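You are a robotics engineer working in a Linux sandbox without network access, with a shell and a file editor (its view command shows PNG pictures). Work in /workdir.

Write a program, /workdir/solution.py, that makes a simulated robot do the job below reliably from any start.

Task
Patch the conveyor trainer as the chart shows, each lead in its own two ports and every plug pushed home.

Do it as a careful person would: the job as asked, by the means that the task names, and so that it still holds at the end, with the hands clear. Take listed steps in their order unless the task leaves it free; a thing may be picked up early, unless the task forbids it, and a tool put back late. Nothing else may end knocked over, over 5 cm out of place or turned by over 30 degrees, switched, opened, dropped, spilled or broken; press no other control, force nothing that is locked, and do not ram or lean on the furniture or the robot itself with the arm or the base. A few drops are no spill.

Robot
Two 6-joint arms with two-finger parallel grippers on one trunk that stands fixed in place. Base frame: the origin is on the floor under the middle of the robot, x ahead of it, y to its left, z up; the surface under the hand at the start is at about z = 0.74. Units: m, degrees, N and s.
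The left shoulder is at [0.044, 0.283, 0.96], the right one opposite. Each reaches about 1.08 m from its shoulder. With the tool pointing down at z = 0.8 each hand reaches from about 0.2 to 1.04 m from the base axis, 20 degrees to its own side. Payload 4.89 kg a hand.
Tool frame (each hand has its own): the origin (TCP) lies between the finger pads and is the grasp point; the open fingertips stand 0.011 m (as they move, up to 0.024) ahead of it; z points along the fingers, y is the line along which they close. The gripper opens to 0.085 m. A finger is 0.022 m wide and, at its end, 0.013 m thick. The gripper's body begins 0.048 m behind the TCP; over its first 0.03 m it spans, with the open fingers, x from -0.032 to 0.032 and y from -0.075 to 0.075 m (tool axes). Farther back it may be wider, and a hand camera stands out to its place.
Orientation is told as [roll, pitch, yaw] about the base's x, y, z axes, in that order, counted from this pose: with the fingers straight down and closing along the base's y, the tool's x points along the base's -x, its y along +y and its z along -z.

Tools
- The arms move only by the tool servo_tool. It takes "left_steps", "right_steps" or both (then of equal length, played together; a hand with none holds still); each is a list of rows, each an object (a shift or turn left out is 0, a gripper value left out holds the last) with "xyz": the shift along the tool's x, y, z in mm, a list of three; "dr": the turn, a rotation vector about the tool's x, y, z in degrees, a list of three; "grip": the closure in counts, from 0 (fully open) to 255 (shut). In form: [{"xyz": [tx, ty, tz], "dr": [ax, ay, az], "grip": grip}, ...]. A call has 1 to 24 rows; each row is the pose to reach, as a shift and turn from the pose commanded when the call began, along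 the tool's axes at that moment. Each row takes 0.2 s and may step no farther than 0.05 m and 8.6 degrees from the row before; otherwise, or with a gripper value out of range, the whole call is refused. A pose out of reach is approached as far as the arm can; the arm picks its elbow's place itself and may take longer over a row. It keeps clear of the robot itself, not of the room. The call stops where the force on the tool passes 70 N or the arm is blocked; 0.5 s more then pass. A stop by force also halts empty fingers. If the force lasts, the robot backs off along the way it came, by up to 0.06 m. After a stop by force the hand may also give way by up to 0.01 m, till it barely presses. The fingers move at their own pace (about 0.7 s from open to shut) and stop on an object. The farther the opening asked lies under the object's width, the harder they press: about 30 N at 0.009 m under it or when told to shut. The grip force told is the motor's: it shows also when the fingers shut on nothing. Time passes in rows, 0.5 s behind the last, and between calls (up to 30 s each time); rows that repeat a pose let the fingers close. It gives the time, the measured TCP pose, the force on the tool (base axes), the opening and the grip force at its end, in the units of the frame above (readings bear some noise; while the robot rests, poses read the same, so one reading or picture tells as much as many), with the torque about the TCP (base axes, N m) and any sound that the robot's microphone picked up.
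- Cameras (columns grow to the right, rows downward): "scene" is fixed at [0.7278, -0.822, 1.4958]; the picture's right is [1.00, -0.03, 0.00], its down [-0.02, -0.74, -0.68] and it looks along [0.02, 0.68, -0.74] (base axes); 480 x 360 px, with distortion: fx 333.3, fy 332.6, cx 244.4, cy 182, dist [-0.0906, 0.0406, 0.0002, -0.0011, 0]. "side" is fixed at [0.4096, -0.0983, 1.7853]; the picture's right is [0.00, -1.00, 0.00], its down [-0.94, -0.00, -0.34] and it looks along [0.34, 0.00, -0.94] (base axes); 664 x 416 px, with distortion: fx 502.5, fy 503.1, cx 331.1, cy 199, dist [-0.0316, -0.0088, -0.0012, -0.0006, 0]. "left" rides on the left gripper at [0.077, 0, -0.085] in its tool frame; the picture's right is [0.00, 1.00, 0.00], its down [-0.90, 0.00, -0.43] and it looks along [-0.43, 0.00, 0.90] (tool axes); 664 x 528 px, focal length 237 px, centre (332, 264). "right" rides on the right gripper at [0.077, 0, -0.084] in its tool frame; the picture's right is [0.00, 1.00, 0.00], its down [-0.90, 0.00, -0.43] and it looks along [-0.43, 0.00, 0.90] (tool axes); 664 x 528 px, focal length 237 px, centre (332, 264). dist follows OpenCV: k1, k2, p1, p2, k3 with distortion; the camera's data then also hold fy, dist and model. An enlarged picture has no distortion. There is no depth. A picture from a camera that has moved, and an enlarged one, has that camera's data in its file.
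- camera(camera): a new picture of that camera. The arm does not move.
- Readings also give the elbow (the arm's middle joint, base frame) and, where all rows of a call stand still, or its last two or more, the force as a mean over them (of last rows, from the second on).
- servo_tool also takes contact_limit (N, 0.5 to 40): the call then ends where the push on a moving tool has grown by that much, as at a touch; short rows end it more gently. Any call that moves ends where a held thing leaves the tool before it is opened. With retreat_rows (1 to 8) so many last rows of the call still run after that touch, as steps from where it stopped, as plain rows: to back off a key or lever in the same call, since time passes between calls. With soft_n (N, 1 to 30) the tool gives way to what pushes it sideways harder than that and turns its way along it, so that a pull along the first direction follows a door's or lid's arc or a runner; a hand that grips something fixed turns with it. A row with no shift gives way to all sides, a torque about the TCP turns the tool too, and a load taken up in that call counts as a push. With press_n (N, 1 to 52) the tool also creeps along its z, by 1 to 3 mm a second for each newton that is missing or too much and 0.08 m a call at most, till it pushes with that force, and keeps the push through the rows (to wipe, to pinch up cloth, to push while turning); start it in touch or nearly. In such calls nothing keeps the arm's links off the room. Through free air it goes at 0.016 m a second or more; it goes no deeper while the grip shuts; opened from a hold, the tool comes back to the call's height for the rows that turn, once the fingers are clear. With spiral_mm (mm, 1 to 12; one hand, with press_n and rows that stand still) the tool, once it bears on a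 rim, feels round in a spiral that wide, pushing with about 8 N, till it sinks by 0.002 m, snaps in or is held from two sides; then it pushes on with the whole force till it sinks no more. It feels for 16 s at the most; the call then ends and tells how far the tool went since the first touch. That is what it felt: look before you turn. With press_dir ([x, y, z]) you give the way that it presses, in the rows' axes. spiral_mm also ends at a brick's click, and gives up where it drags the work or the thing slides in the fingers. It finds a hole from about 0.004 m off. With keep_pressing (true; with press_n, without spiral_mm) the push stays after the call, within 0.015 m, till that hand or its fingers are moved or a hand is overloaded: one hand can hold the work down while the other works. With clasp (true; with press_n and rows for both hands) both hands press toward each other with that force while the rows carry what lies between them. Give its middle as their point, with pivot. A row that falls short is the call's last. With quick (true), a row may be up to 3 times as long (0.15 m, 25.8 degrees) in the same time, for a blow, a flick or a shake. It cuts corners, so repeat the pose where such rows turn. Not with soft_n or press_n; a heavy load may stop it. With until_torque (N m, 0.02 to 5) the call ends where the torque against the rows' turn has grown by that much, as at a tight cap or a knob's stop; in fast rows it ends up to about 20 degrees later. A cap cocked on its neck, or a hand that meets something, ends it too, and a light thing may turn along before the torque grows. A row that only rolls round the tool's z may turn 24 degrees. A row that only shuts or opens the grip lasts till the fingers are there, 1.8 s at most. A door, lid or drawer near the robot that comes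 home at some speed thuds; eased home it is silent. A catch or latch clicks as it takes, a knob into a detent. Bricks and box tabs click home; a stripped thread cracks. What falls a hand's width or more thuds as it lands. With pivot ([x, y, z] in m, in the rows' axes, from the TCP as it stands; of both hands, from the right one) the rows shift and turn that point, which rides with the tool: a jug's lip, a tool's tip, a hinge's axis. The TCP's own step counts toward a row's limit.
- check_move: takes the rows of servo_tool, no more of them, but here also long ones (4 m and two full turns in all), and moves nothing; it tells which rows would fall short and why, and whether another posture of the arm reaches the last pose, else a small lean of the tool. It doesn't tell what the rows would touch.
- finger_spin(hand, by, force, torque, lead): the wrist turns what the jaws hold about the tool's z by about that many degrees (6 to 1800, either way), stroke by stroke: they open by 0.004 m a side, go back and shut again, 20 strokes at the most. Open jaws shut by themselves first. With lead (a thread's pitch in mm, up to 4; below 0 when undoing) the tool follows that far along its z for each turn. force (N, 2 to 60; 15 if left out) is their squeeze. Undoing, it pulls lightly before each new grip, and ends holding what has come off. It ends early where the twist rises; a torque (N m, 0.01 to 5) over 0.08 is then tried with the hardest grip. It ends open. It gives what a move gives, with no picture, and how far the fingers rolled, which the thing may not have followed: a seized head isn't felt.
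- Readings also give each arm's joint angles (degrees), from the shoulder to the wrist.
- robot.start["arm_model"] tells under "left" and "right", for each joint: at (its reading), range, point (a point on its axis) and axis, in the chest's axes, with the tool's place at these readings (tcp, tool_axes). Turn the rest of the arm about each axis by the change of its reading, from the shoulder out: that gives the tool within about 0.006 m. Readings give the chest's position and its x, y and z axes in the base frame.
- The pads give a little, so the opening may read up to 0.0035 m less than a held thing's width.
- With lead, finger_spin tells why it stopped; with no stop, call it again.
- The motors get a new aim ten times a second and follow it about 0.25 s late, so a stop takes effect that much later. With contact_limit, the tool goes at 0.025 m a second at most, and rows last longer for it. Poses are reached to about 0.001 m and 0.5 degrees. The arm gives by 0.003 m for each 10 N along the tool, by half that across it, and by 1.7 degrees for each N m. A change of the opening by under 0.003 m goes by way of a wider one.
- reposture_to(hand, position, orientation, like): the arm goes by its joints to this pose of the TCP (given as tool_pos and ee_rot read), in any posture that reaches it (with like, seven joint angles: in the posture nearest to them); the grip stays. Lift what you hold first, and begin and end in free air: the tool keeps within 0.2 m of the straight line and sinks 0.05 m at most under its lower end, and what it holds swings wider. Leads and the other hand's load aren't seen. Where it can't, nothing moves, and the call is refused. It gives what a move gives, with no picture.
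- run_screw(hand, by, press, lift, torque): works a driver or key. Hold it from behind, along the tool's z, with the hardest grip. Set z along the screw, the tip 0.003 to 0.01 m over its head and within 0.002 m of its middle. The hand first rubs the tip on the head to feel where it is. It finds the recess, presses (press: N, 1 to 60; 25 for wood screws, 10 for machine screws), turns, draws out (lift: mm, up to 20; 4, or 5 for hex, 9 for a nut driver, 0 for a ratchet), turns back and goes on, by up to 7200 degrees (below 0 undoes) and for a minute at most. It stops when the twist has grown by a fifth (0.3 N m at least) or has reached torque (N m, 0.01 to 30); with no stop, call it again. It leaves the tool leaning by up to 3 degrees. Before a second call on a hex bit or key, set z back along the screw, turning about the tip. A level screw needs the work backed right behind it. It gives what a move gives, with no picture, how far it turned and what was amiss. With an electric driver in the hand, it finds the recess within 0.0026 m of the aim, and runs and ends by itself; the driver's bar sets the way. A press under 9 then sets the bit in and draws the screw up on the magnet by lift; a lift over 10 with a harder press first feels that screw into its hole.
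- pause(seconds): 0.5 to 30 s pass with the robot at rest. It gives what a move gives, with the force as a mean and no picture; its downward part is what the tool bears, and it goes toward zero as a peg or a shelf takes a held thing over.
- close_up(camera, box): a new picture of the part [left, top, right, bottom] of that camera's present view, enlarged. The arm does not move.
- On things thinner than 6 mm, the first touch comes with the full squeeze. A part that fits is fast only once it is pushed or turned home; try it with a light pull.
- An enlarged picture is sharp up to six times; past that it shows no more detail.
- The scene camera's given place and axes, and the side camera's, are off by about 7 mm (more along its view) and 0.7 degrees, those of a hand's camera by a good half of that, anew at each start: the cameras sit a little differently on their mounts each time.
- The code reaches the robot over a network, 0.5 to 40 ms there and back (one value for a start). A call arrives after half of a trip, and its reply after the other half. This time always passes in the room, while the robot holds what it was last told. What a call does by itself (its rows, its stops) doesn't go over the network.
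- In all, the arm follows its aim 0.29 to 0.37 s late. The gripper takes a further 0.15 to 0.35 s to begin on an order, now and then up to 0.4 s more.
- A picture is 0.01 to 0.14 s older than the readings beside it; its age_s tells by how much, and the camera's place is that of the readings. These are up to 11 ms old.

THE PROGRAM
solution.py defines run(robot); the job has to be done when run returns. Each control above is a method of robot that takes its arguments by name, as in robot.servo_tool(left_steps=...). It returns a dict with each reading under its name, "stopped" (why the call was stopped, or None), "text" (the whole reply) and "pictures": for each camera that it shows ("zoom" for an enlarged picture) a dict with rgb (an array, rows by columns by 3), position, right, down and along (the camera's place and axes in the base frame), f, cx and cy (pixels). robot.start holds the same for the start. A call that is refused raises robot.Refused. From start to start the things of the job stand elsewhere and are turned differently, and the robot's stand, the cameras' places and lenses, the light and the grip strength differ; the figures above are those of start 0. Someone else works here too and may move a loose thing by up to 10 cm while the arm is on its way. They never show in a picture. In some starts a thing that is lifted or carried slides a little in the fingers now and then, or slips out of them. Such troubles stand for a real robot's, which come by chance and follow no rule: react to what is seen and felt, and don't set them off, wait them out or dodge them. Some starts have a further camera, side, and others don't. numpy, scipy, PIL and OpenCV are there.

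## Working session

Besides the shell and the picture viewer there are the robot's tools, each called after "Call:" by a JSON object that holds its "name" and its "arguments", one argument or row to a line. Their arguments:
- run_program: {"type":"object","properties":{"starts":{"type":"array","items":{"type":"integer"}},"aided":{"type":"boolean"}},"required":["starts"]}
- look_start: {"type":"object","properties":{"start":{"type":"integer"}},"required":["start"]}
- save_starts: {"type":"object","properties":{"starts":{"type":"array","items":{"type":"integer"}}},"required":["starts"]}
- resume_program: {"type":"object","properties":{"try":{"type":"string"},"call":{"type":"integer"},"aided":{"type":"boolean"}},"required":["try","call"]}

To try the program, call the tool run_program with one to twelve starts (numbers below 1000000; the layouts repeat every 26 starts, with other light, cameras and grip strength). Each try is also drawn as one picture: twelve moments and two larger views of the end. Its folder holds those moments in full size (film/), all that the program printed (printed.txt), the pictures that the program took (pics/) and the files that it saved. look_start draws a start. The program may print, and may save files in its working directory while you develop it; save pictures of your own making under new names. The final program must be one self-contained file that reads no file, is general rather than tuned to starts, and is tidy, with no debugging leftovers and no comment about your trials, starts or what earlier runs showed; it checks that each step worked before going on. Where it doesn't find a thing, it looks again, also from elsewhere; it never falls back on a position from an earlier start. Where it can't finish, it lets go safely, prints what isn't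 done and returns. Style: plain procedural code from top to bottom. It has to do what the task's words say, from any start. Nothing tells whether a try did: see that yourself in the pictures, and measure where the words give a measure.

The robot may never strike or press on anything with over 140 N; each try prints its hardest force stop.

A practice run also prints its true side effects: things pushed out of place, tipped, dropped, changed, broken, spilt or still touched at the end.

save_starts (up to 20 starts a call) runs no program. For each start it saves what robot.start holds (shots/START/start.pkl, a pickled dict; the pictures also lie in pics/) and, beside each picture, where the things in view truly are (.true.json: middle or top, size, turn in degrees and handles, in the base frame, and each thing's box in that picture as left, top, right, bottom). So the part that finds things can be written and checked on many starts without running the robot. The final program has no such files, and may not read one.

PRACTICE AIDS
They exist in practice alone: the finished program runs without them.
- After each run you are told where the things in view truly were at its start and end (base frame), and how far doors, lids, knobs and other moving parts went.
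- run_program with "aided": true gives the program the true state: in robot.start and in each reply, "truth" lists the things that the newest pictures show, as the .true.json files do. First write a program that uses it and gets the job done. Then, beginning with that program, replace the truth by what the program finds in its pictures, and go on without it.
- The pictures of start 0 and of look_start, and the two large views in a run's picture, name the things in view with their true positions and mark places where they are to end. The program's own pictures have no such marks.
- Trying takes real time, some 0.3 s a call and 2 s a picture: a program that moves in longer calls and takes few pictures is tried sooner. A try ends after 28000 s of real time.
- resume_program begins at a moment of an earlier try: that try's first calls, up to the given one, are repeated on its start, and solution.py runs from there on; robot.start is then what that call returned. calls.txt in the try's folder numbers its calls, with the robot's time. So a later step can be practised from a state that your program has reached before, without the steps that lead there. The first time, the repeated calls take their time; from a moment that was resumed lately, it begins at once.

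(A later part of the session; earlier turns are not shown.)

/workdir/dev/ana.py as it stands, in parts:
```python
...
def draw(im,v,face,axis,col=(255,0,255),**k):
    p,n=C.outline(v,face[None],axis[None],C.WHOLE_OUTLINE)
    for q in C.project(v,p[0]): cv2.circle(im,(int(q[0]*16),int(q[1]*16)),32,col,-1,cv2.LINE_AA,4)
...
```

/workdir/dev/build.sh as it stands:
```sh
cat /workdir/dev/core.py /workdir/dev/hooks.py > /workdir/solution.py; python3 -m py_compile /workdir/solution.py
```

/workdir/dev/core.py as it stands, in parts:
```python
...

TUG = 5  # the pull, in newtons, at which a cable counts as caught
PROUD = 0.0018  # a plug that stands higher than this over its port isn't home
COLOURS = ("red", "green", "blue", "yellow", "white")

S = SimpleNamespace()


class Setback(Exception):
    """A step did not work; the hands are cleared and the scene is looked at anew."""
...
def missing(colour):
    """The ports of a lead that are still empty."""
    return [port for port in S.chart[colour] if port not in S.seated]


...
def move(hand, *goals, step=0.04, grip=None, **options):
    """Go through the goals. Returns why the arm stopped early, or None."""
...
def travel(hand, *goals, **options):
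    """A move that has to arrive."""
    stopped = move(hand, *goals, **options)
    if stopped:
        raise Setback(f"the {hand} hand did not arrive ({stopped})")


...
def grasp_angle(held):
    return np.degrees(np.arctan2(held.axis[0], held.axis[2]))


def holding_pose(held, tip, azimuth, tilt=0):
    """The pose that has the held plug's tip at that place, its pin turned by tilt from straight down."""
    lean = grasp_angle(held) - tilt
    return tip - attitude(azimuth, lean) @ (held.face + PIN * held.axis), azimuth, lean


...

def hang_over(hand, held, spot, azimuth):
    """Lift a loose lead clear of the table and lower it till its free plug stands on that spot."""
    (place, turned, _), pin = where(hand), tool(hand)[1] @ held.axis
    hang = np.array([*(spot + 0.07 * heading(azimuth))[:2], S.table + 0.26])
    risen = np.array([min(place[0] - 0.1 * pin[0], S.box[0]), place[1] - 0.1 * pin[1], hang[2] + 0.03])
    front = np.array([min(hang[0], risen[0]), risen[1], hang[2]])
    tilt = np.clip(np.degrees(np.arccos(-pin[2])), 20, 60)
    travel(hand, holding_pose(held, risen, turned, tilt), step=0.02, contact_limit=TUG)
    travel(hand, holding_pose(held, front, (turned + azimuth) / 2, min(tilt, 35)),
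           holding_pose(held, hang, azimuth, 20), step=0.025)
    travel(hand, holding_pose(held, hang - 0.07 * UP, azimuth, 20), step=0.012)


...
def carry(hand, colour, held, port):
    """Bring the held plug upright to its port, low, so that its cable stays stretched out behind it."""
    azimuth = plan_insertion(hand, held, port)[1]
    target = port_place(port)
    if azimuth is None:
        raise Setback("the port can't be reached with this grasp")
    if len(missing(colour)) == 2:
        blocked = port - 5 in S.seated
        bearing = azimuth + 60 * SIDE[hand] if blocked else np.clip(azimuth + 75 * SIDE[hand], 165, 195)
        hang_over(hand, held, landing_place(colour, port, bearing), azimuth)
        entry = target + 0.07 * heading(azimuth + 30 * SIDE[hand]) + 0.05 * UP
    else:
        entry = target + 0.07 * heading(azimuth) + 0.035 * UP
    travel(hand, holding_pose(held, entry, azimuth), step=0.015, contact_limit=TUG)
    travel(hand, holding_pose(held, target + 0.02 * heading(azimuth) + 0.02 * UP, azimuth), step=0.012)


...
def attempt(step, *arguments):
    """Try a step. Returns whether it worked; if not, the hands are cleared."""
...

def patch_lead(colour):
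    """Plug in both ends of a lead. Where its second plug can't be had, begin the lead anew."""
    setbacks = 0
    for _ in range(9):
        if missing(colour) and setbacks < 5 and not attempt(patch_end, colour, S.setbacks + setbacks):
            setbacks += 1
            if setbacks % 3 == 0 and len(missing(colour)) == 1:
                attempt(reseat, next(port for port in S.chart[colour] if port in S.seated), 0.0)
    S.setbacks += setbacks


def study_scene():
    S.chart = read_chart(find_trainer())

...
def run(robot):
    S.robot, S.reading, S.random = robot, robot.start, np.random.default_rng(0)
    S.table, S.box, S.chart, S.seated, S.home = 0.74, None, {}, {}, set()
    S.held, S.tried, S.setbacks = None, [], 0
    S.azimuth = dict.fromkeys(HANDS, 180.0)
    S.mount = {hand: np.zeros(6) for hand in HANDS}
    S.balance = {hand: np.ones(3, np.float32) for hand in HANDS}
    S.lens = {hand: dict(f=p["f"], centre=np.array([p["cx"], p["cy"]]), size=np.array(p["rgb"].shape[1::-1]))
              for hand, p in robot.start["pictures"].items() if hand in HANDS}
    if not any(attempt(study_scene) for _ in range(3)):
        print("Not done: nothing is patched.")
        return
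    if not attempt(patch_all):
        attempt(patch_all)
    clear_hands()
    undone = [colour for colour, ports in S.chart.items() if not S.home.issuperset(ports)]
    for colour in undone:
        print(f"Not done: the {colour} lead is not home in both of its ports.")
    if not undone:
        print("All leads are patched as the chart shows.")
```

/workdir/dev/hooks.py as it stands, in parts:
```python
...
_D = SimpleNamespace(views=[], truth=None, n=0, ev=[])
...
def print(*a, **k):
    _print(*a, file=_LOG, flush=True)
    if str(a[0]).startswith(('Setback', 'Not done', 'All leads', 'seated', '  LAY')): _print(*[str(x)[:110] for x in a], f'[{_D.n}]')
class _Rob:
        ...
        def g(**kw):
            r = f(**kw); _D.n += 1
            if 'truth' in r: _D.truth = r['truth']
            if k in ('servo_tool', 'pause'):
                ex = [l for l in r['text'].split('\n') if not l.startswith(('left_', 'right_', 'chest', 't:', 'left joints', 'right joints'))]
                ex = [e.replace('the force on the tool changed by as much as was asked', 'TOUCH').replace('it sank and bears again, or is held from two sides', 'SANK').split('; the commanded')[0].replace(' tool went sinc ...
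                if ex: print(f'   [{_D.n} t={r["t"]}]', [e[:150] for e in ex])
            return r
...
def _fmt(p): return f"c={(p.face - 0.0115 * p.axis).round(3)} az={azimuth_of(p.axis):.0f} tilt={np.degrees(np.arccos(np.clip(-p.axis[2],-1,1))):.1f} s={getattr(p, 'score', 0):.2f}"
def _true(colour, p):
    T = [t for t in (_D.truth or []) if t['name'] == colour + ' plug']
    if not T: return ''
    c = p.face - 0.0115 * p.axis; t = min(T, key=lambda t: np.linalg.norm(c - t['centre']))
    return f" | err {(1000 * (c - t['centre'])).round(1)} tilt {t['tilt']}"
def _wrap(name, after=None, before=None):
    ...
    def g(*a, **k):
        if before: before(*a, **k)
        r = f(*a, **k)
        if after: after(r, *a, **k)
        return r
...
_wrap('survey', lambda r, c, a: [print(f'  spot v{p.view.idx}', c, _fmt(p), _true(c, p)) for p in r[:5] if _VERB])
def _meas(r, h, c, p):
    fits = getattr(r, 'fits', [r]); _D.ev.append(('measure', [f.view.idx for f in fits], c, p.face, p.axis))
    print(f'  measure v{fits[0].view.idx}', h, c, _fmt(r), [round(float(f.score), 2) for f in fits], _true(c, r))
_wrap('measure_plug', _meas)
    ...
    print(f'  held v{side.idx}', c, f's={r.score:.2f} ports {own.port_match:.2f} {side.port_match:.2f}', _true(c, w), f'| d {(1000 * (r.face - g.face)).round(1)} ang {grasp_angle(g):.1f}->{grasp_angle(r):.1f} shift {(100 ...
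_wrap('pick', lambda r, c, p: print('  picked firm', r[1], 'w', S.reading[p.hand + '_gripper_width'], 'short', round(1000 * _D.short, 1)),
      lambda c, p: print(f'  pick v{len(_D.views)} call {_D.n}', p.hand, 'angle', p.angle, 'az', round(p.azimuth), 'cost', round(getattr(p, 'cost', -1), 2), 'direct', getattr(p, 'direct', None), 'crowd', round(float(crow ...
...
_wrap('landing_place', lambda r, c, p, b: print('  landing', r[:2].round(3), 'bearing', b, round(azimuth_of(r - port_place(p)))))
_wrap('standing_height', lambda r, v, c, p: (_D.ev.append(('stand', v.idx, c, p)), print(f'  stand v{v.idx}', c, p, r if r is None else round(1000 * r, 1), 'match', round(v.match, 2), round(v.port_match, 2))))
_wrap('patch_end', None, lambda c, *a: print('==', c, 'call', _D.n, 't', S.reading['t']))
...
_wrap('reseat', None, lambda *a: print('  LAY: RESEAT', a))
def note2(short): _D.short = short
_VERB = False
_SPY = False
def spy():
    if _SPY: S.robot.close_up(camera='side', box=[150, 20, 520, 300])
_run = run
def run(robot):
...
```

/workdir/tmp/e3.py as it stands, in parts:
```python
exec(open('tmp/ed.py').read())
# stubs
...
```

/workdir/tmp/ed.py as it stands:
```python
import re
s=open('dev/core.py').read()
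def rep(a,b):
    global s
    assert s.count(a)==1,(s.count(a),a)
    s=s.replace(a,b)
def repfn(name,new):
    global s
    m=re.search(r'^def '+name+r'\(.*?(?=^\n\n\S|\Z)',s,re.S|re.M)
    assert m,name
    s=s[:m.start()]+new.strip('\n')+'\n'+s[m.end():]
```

```bash
cd /workdir && python3 - <<'E'
import re
s=open('dev/hooks.py').read()
s=re.sub(r"def note\(own.*?\n_wrap\('pick'","""def _held(r, side, c, place, axes, g):
    w = SimpleNamespace(face=place + axes @ r.face, axis=axes @ r.axis, score=r.score)
    print(f'  held v{side.idx}', c, f's={r.score:.2f}', _true(c, w), f'| d {(1000 * (r.face - g.face)).round(1)} ang {grasp_angle(g):.1f}->{grasp_angle(r):.1f}')
_wrap('fit_held', _held)
_wrap('pick'""",s,flags=re.S)
s=s.replace(", 'short', round(1000 * _D.short, 1))",")")
s=s.replace(", 'match', round(v.match, 2), round(v.port_match, 2))",")")
s=s.replace("def note2(short): _D.short = short\n","")
s=s.replace("def _meas(r, h, c, p):\n","def _meas(r, h, c, p):\n    if r is None: return print(f'  measure v{len(_D.views)-1} none', c, _fmt(p), _true(c, p))\n")
s=re.sub(r"_SPY = False\ndef spy\(\):\n.*\n","",s)
open('dev/hooks.py','w').write(s)
E
sh dev/build.sh; tail -n 30 dev/hooks.py | cut -c1-160
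```

```text
    d['state'] = {k: (dict(x) if isinstance(x, dict) else list(x) if isinstance(x, list) else x) for k, x in vars(S).items() if k not in ('robot', 'reading', 'r
    _D.views.append(d)
_wrap('look', _look)
_wrap('adjust', lambda r, v: print('adjust', round(r, 3), [len(x.ports) for x in v], S.box, round(azimuth_of(S.box_axes[:, 0]), 2), {h: (1000 * m).round(1) for 
_wrap('survey', lambda r, c, a: [print(f'  spot v{p.view.idx}', c, _fmt(p), _true(c, p)) for p in r[:5] if _VERB])
def _meas(r, h, c, p):
    if r is None: return print(f'  measure v{len(_D.views)-1} none', c, _fmt(p), _true(c, p))
    fits = getattr(r, 'fits', [r]); _D.ev.append(('measure', [f.view.idx for f in fits], c, p.face, p.axis))
    print(f'  measure v{fits[0].view.idx}', h, c, _fmt(r), [round(float(f.score), 2) for f in fits], _true(c, r))
_wrap('measure_plug', _meas)
def _held(r, side, c, place, axes, g):
    w = SimpleNamespace(face=place + axes @ r.face, axis=axes @ r.axis, score=r.score)
    print(f'  held v{side.idx}', c, f's={r.score:.2f}', _true(c, w), f'| d {(1000 * (r.face - g.face)).round(1)} ang {grasp_angle(g):.1f}->{grasp_angle(r):.1f}'
_wrap('fit_held', _held)
_wrap('pick', lambda r, c, p: print('  picked firm', r[1], 'w', S.reading[p.hand + '_gripper_width']),
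      lambda c, p: print(f'  pick v{len(_D.views)} call {_D.n}', p.hand, 'angle', p.angle, 'az', round(p.azimuth), 'cost', round(getattr(p, 'cost', -1), 2), 'di
_wrap('pin_depth', lambda r, *a: print('  depth', round(1000 * r, 1)))
_wrap('lay_down', None, lambda *a: print('  LAY DOWN call', _D.n))
_wrap('landing_place', lambda r, c, p, b: print('  landing', r[:2].round(3), 'bearing', b, round(azimuth_of(r - port_place(p)))))
_wrap('standing_height', lambda r, v, c, p: (_D.ev.append(('stand', v.idx, c, p)), print(f'  stand v{v.idx}', c, p, r if r is None else round(1000 * r, 1))))
_wrap('patch_end', None, lambda c, *a: print('==', c, 'call', _D.n, 't', S.reading['t']))
_wrap('decipher', lambda r, *a: print('chart', round(float(r[0]), 2), r[1]))
_wrap('reseat', None, lambda *a: print('  LAY: RESEAT', a))
_VERB = False
_run = run
def run(robot):
    t0 = _time.time()
    try: _run(_Rob(robot))
    finally:
        _pk.dump((_D.views, _D.ev), open('log.pkl', 'wb')); print('seated', len(S.seated), 'real', round(_time.time() - t0), 'cpu', round(_time.process_time()))
```

Call:
{"name": "run_program", "arguments": {
  "starts": [3,16,18,22,24],
  "aided": true
}}

```text
start 3: the program ran to its end; ended at 1262 s after 648 calls; force stops 0; side effects: none; picture: runs/025_start3/film.png
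truly, at the start (base frame, m): yellow lead middle [0.686, 0.284, 0.743]; yellow plug middle [0.691, 0.433, 0.746], turned 178.0 degrees; yellow plug middle [0.68, 0.136, 0.746], turned 178.0 degrees; blue lead middle [0.683, -0.164, 0.743]; blue plug middle [0.67, -0.016, 0.746], turned -174.0 degrees; blue plug middle [0.696, -0.312, 0.746], turned -174.0 degrees; green lead middle [0.73, 0.305, 0.743]; green plug middle [0.734, 0.453, 0.746], turned 179.0 degrees; green plug middle [0.725, 0.156, 0.746], turned 179.0 degrees; red lead middle [0.809, -0.132, 0.743]; red plug middle [0.787, 0.015, 0.746], turned -171.0 degrees; red plug middle [0.831, -0.279, 0.746], turned -171.0 degrees; white lead middle [0.829, 0.261, 0.744]; white plug middle [0.89, 0.395, 0.746], turned 156.0 degrees; white plug middle [0.775, 0.124, 0.746], turned -15.0 degrees
truly, at the end (base frame, m): yellow lead middle [0.889, 0.158, 0.834]; yellow plug middle [0.859, 0.228, 0.788], turned 25.0 degrees; yellow plug middle [0.921, 0.164, 0.788], turned 125.0 degrees; blue lead middle [0.9, 0.173, 0.861]; blue plug middle [0.921, 0.228, 0.788], turned -66.0 degrees; blue plug middle [0.859, 0.164, 0.788], turned -140.0 degrees; green lead middle [0.907, 0.057, 0.863]; green plug middle [0.859, 0.036, 0.788], turned 34.0 degrees; green plug middle [0.921, 0.1, 0.788], turned 124.0 degrees; red lead middle [0.897, 0.032, 0.855]; red plug middle [0.858, 0.1, 0.788], turned -50.0 degrees; red plug middle [0.921, -0.028, 0.788], turned -124.0 degrees; white lead middle [0.8, 0.267, 0.754]; white plug middle [0.83, 0.343, 0.752], turned 122.0 degrees; white plug middle [0.73, 0.233, 0.76], turned -168.0 degrees
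l 394 [394]
Setback: the left hand did not arrive (stopped in row 1 (left hand): the force on the tool changed by as much  [395]
  LAY DOWN call 420 [420]
Setback: the left hand did not arrive (stopped in row 2 (left hand): the force on the tool changed by as much  [421]
  LAY DOWN call 421 [421]
Setback: the left hand did not arrive (stopped in row 2 (left hand): the force on the tool changed by as much  [422]
  LAY DOWN call 447 [447]
Setback: the left hand did not arrive (stopped in row 2 (left hand): the force on the tool changed by as much  [448]
  LAY DOWN call 448 [448]
Setback: the left hand did not arrive (stopped in row 2 (left hand): the force on the tool changed by as much  [449]
Setback: the left hand did not arrive (stopped in row 3 (left hand): the force on the tool changed by as much  [470]
  LAY DOWN call 470 [470]
Setback: the left hand did not arrive (stopped in row 1 (left hand): the force on the tool changed by as much  [471]
Setback: the port can't be reached with this grasp. [491]
  LAY DOWN call 491 [491]
Setback: the left hand did not arrive (stopped in row 3 (left hand): the force on the tool changed by as much  [492]
Setback: the port can't be reached with this grasp. [521]
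  LAY DOWN call 521 [521]
Setback: the left hand did not arrive (stopped in row 3 (left hand): the force on the tool changed by as much  [522]
Setback: the left hand did not arrive (stopped in row 2 (left hand): the force on the tool changed by as much  [545]
  LAY DOWN call 545 [545]
Setback: the left hand did not arrive (stopped in row 1 (left hand): the force on the tool changed by as much  [546]
Setback: the left hand did not arrive (stopped in row 2 (left hand): the force on the tool changed by as much  [582]
  LAY DOWN call 582 [582]
Setback: the left hand did not arrive (stopped in row 1 (left hand): the force on the tool changed by as much  [583]
Setback: the left hand did not arrive (stopped in row 1 (left hand): the force on the tool changed by as much  [607]
  LAY DOWN call 607 [607]
Setback: the left hand did not arrive (stopped in row 1 (left hand): the force on the tool changed by as much  [608]
Setback: the left hand did not arrive (stopped in row 2 (left hand): the force on the tool changed by as much  [633]
  LAY DOWN call 633 [633]
Setback: the left hand did not arrive (stopped in row 1 (left hand): the force on the tool changed by as much  [634]
Not done: the white lead is not home in both of its ports. [648]
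seated 8 real 1055 cpu 97 [648]

start 16: the program ran to its end; ended at 696 s after 323 calls; force stops 0; side effects: none; picture: runs/025_start16/film.png
truly, at the start (base frame, m): yellow lead middle [0.62, 0.124, 0.743]; yellow plug middle [0.618, 0.273, 0.746], turned -179.0 degrees; yellow plug middle [0.62, -0.024, 0.746], turned -179.0 degrees; blue lead middle [0.643, -0.244, 0.743]; blue plug middle [0.639, -0.095, 0.746], turned -178.0 degrees; blue plug middle [0.646, -0.392, 0.746], turned -178.0 degrees; green lead middle [0.679, 0.124, 0.743]; green plug middle [0.683, 0.272, 0.746], turned 179.0 degrees; green plug middle [0.676, -0.024, 0.746], turned 179.0 degrees; red lead middle [0.723, -0.33, 0.743]; red plug middle [0.734, -0.182, 0.746], turned 176.0 degrees; red plug middle [0.712, -0.478, 0.746], turned 176.0 degrees; white lead middle [0.745, 0.161, 0.743]; white plug middle [0.771, 0.307, 0.746], turned 171.0 degrees; white plug middle [0.719, 0.015, 0.746], turned 171.0 degrees
truly, at the end (base frame, m): yellow lead middle [0.842, -0.041, 0.83]; yellow plug middle [0.809, 0.028, 0.788], turned 46.0 degrees; yellow plug middle [0.871, -0.036, 0.788], turned 123.0 degrees; blue lead middle [0.852, -0.028, 0.86]; blue plug middle [0.809, -0.036, 0.788], turned 39.0 degrees; blue plug middle [0.871, 0.028, 0.788], turned 115.0 degrees; green lead middle [0.857, -0.153, 0.86]; green plug middle [0.809, -0.164, 0.788], turned 41.0 degrees; green plug middle [0.871, -0.1, 0.788], turned 125.0 degrees; red lead middle [0.841, -0.166, 0.838]; red plug middle [0.808, -0.1, 0.788], turned -57.0 degrees; red plug middle [0.871, -0.228, 0.788], turned -115.0 degrees; white lead middle [0.878, -0.21, 0.83]; white plug middle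 [0.871, -0.164, 0.788], turned -55.0 degrees; white plug middle [0.809, -0.228, 0.788], turned -131.0 degrees
All leads are patched as the chart shows. [323]
seated 10 real 612 cpu 44 [323]

start 18: the program ran to its end; ended at 820 s after 394 calls; force stops 0; side effects: none; picture: runs/025_start18/film.png
truly, at the start (base frame, m): yellow lead middle [0.634, 0.175, 0.743]; yellow plug middle [0.642, 0.323, 0.746], turned 177.0 degrees; yellow plug middle [0.626, 0.026, 0.746], turned 177.0 degrees; blue lead middle [0.657, -0.176, 0.743]; blue plug middle [0.662, -0.027, 0.746], turned 179.0 degrees; blue plug middle [0.653, -0.324, 0.746], turned 179.0 degrees; green lead middle [0.731, 0.277, 0.744]; green plug middle [0.769, 0.42, 0.746], turned 164.0 degrees; green plug middle [0.694, 0.133, 0.746], turned 176.0 degrees; red lead middle [0.722, -0.163, 0.743]; red plug middle [0.714, -0.015, 0.746], turned -176.0 degrees; red plug middle [0.731, -0.312, 0.746], turned -176.0 degrees; white lead middle [0.733, 0.15, 0.743]; white plug middle [0.72, 0.298, 0.746], turned 177.0 degrees; white plug middle [0.745, 0.002, 0.746], turned -175.0 degrees
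truly, at the end (base frame, m): yellow lead middle [0.84, 0.059, 0.83]; yellow plug middle [0.809, 0.128, 0.788], turned 39.0 degrees; yellow plug middle [0.871, 0.064, 0.788], turned 126.0 degrees; blue lead middle [0.848, 0.073, 0.86]; blue plug middle [0.809, 0.064, 0.788], turned 40.0 degrees; blue plug middle [0.871, 0.128, 0.788], turned 115.0 degrees; green lead middle [0.862, -0.048, 0.855]; green plug middle [0.871, 0.0, 0.788], turned -145.0 degrees; green plug middle [0.809, -0.064, 0.788], turned -40.0 degrees; red lead middle [0.861, -0.061, 0.854]; red plug middle [0.809, 0.0, 0.788], turned -62.0 degrees; red plug middle [0.871, -0.128, 0.788], turned -113.0 degrees; white lead middle [0.867, -0.104, 0.813]; white plug middle [0.809, -0.128, 0.788], turned 120.0 degrees; white plug middle [0.871, -0.064, 0.788], turned 125.0 degrees
  LAY DOWN call 45 [45]
  LAY DOWN call 100 [100]
Setback: the red plug has slipped out of the fingers. [294]
All leads are patched as the chart shows. [394]
seated 10 real 724 cpu 56 [394]

start 22: the program ran to its end; ended at 785 s after 363 calls; force stops 0; side effects: none; picture: runs/025_start22/film.png
truly, at the start (base frame, m): yellow lead middle [0.689, 0.297, 0.743]; yellow plug middle [0.726, 0.441, 0.746], turned 165.0 degrees; yellow plug middle [0.649, 0.155, 0.746], turned -108.0 degrees; blue lead middle [0.762, -0.324, 0.743]; blue plug middle [0.723, -0.181, 0.746], turned -165.0 degrees; blue plug middle [0.801, -0.467, 0.746], turned -165.0 degrees; green lead middle [0.673, 0.168, 0.743]; green plug middle [0.659, 0.315, 0.746], turned -174.0 degrees; green plug middle [0.687, 0.02, 0.746], turned -174.0 degrees; red lead middle [0.77, -0.194, 0.743]; red plug middle [0.733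, -0.052, 0.746], turned -172.0 degrees; red plug middle [0.836, -0.327, 0.746], turned -146.0 degrees; white lead middle [0.758, 0.259, 0.743]; white plug middle [0.776, 0.407, 0.746], turned 174.0 degrees; white plug middle [0.74, 0.112, 0.746], turned 174.0 degrees
truly, at the end (base frame, m): yellow lead middle [0.842, 0.058, 0.829]; yellow plug middle [0.809, 0.128, 0.788], turned -53.0 degrees; yellow plug middle [0.871, 0.064, 0.788], turned -144.0 degrees; blue lead middle [0.87, 0.078, 0.839]; blue plug middle [0.809, 0.064, 0.788], turned 103.0 degrees; blue plug middle [0.871, 0.128, 0.788], turned 115.0 degrees; green lead middle [0.857, -0.053, 0.86]; green plug middle [0.871, 0.0, 0.788], turned -55.0 degrees; green plug middle [0.809, -0.064, 0.788], turned -132.0 degrees; red lead middle [0.842, -0.066, 0.836]; red plug middle [0.809, 0.0, 0.788], turned -39.0 degrees; red plug middle [0.871, -0.128, 0.788], turned -115.0 degrees; white lead middle [0.878, -0.111, 0.829]; white plug middle [0.871, -0.064, 0.788], turned -56.0 degrees; white plug middle [0.809, -0.128, 0.788], turned -131.0 degrees
Setback: the white plug has slipped out of the fingers. [39]
  LAY DOWN call 286 [286]
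All leads are patched as the chart shows. [363]
seated 10 real 708 cpu 50 [363]

start 24: the program ran to its end; ended at 716 s after 325 calls; force stops 0; side effects: none; picture: runs/025_start24/film.png
truly, at the start (base frame, m): yellow lead middle [0.72, 0.196, 0.743]; yellow plug middle [0.695, 0.342, 0.746], turned -173.0 degrees; yellow plug middle [0.746, 0.049, 0.746], turned 172.0 degrees; blue lead middle [0.66, -0.18, 0.743]; blue plug middle [0.658, -0.031, 0.746], turned -179.0 degrees; blue plug middle [0.662, -0.328, 0.746], turned -179.0 degrees; green lead middle [0.729, 0.0, 0.745]; green plug middle [0.766, 0.142, 0.75], turned -166.0 degrees; green plug middle [0.714, -0.147, 0.746], turned 174.0 degrees; red lead middle [0.778, -0.322, 0.743]; red plug middle [0.766, -0.174, 0.746], turned -175.0 degrees; red plug middle [0.79, -0.47, 0.746], turned -175.0 degrees; white lead middle [0.774, 0.121, 0.743]; white plug middle [0.77, 0.269, 0.746], turned -178.0 degrees; white plug middle [0.778, -0.028, 0.746], turned -179.0 degrees
truly, at the end (base frame, m): yellow lead middle [0.891, -0.041, 0.829]; yellow plug middle [0.859, 0.028, 0.788], turned 47.0 degrees; yellow plug middle [0.921, -0.036, 0.788], turned 124.0 degrees; blue lead middle [0.897, -0.026, 0.862]; blue plug middle [0.859, -0.036, 0.788], turned 49.0 degrees; blue plug middle [0.921, 0.028, 0.788], turned 104.0 degrees; green lead middle [0.907, -0.148, 0.862]; green plug middle [0.921, -0.1, 0.788], turned -58.0 degrees; green plug middle [0.859, -0.164, 0.788], turned -133.0 degrees; red lead middle [0.896, -0.168, 0.861]; red plug middle [0.859, -0.1, 0.788], turned -27.0 degrees; red plug middle [0.921, -0.228, 0.788], turned -116.0 degrees; white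 lead middle [0.897, -0.164, 0.838]; white plug middle [0.921, -0.164, 0.788], turned 55.0 degrees; white plug middle [0.859, -0.228, 0.788], turned 148.0 degrees
All leads are patched as the chart shows. [325]
seated 10 real 625 cpu 45 [325]
```

View /workdir/runs/025_start3/film.png

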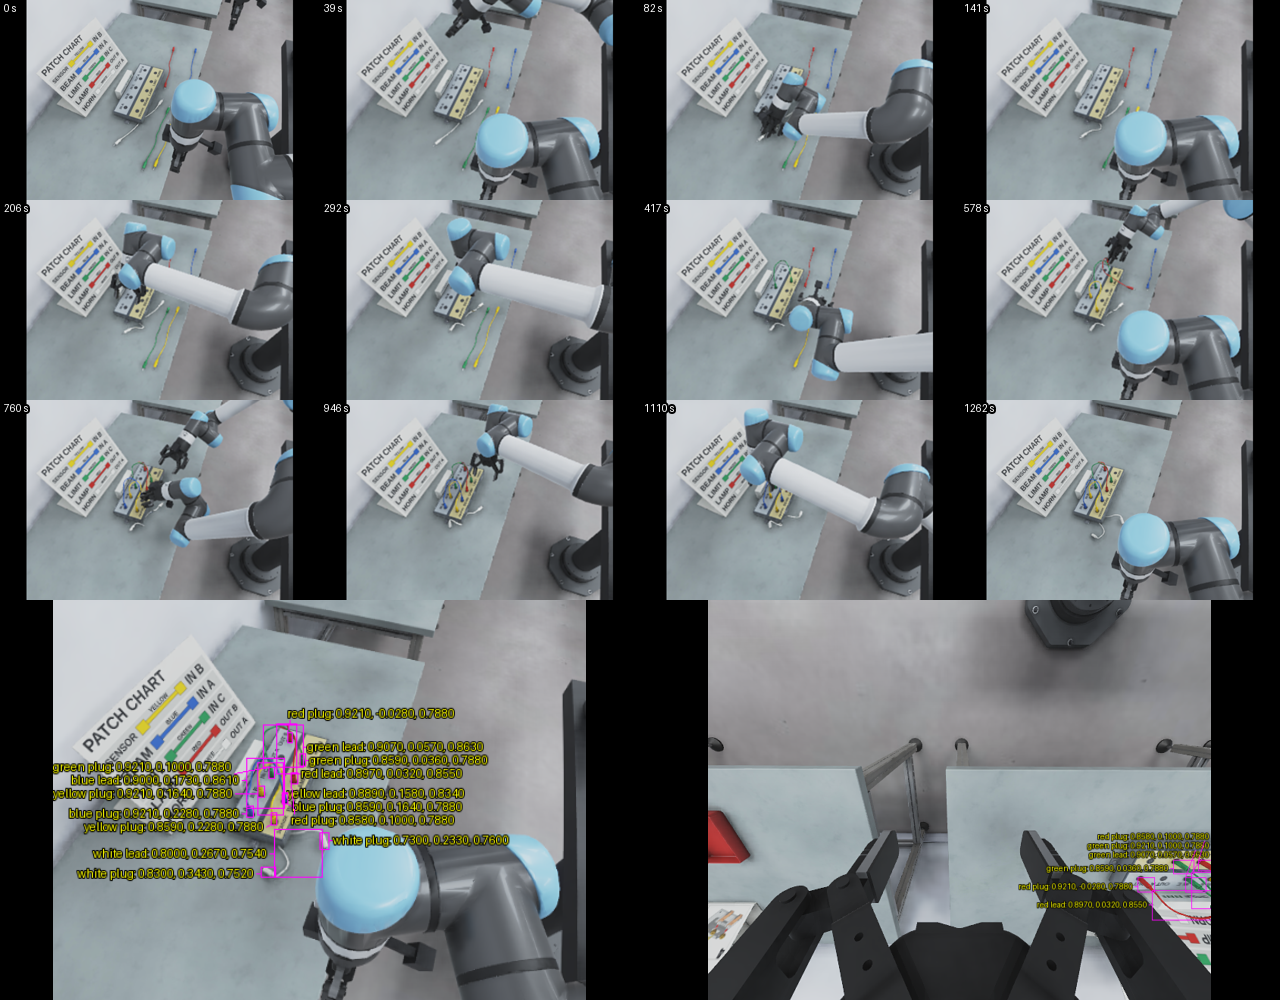

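```bash
cd /workdir && grep -c "did not arrive.*force on the tool changed" runs/02[235]_start*/log.txt | grep -v ":0"; grep -h "did not arrive" runs/02[235]_start*/log.txt | grep -v "force on the tool changed\|left the tool" | cut -c1-150; cat > tmp/e4.py <<'E'
exec(open('tmp/ed.py').read())
rep('''def hang_over(hand, held, spot, azimuth):''','''def draw(hand, goal, step):
    """Move the held plug, but only as far as its cable follows freely."""
    if move(hand, goal, step=step, contact_limit=TUG):
        S.snags[S.held.colour] += 1
        raise Setback(f"the {S.held.colour} cable does not follow freely")


def hang_over(hand, held, spot, azimuth):''')
rep('travel(hand, holding_pose(held, risen, turned, tilt), step=0.02, contact_limit=TUG)','draw(hand, holding_pose(held, risen, turned, tilt), 0.02)')
rep('travel(hand, holding_pose(held, entry, azimuth), step=0.015, contact_limit=TUG)','draw(hand, holding_pose(held, entry, azimuth), 0.015)')
repfn('patch_lead','''
def patch_lead(colour):
    """Plug in both ends of a lead. Where its second plug can't be had, begin the lead anew."""
    setbacks = 0
    for _ in range(9):
        if not missing(colour) or setbacks == 5 or S.snags[colour] >= MOST_TUGS:
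            break
        if not attempt(patch_end, colour, S.setbacks + setbacks):
            setbacks += 1
            if setbacks == 3 and len(missing(colour)) == 1:
                attempt(reseat, next(port for port in S.chart[colour] if port in S.seated), 0.0)
    S.setbacks += setbacks
''')
rep('''TUG = 5  # the pull, in newtons, at which a cable counts as caught
''','''TUG = 5  # the pull, in newtons, at which a cable counts as caught
MOST_TUGS = 10  # a lead that has been caught this often is left alone
''')
rep('S.held, S.tried, S.setbacks = None, [], 0','S.held, S.tried, S.setbacks, S.snags = None, [], 0, dict.fromkeys(COLOURS, 0)')
rep('''S = SimpleNamespace()
''','''S = SimpleNamespace()  # what the program has learnt of the robot and the scene
''')
open('dev/core.py','w').write(s)
E
python3 tmp/e4.py && cp dev/core.py solution.py && python3 -m py_compile solution.py && awk 'length>120' solution.py; grep -n "open(\|pickle\|truth\|note\|spy" solution.py
```

```text
runs/025_start3/log.txt:28
```

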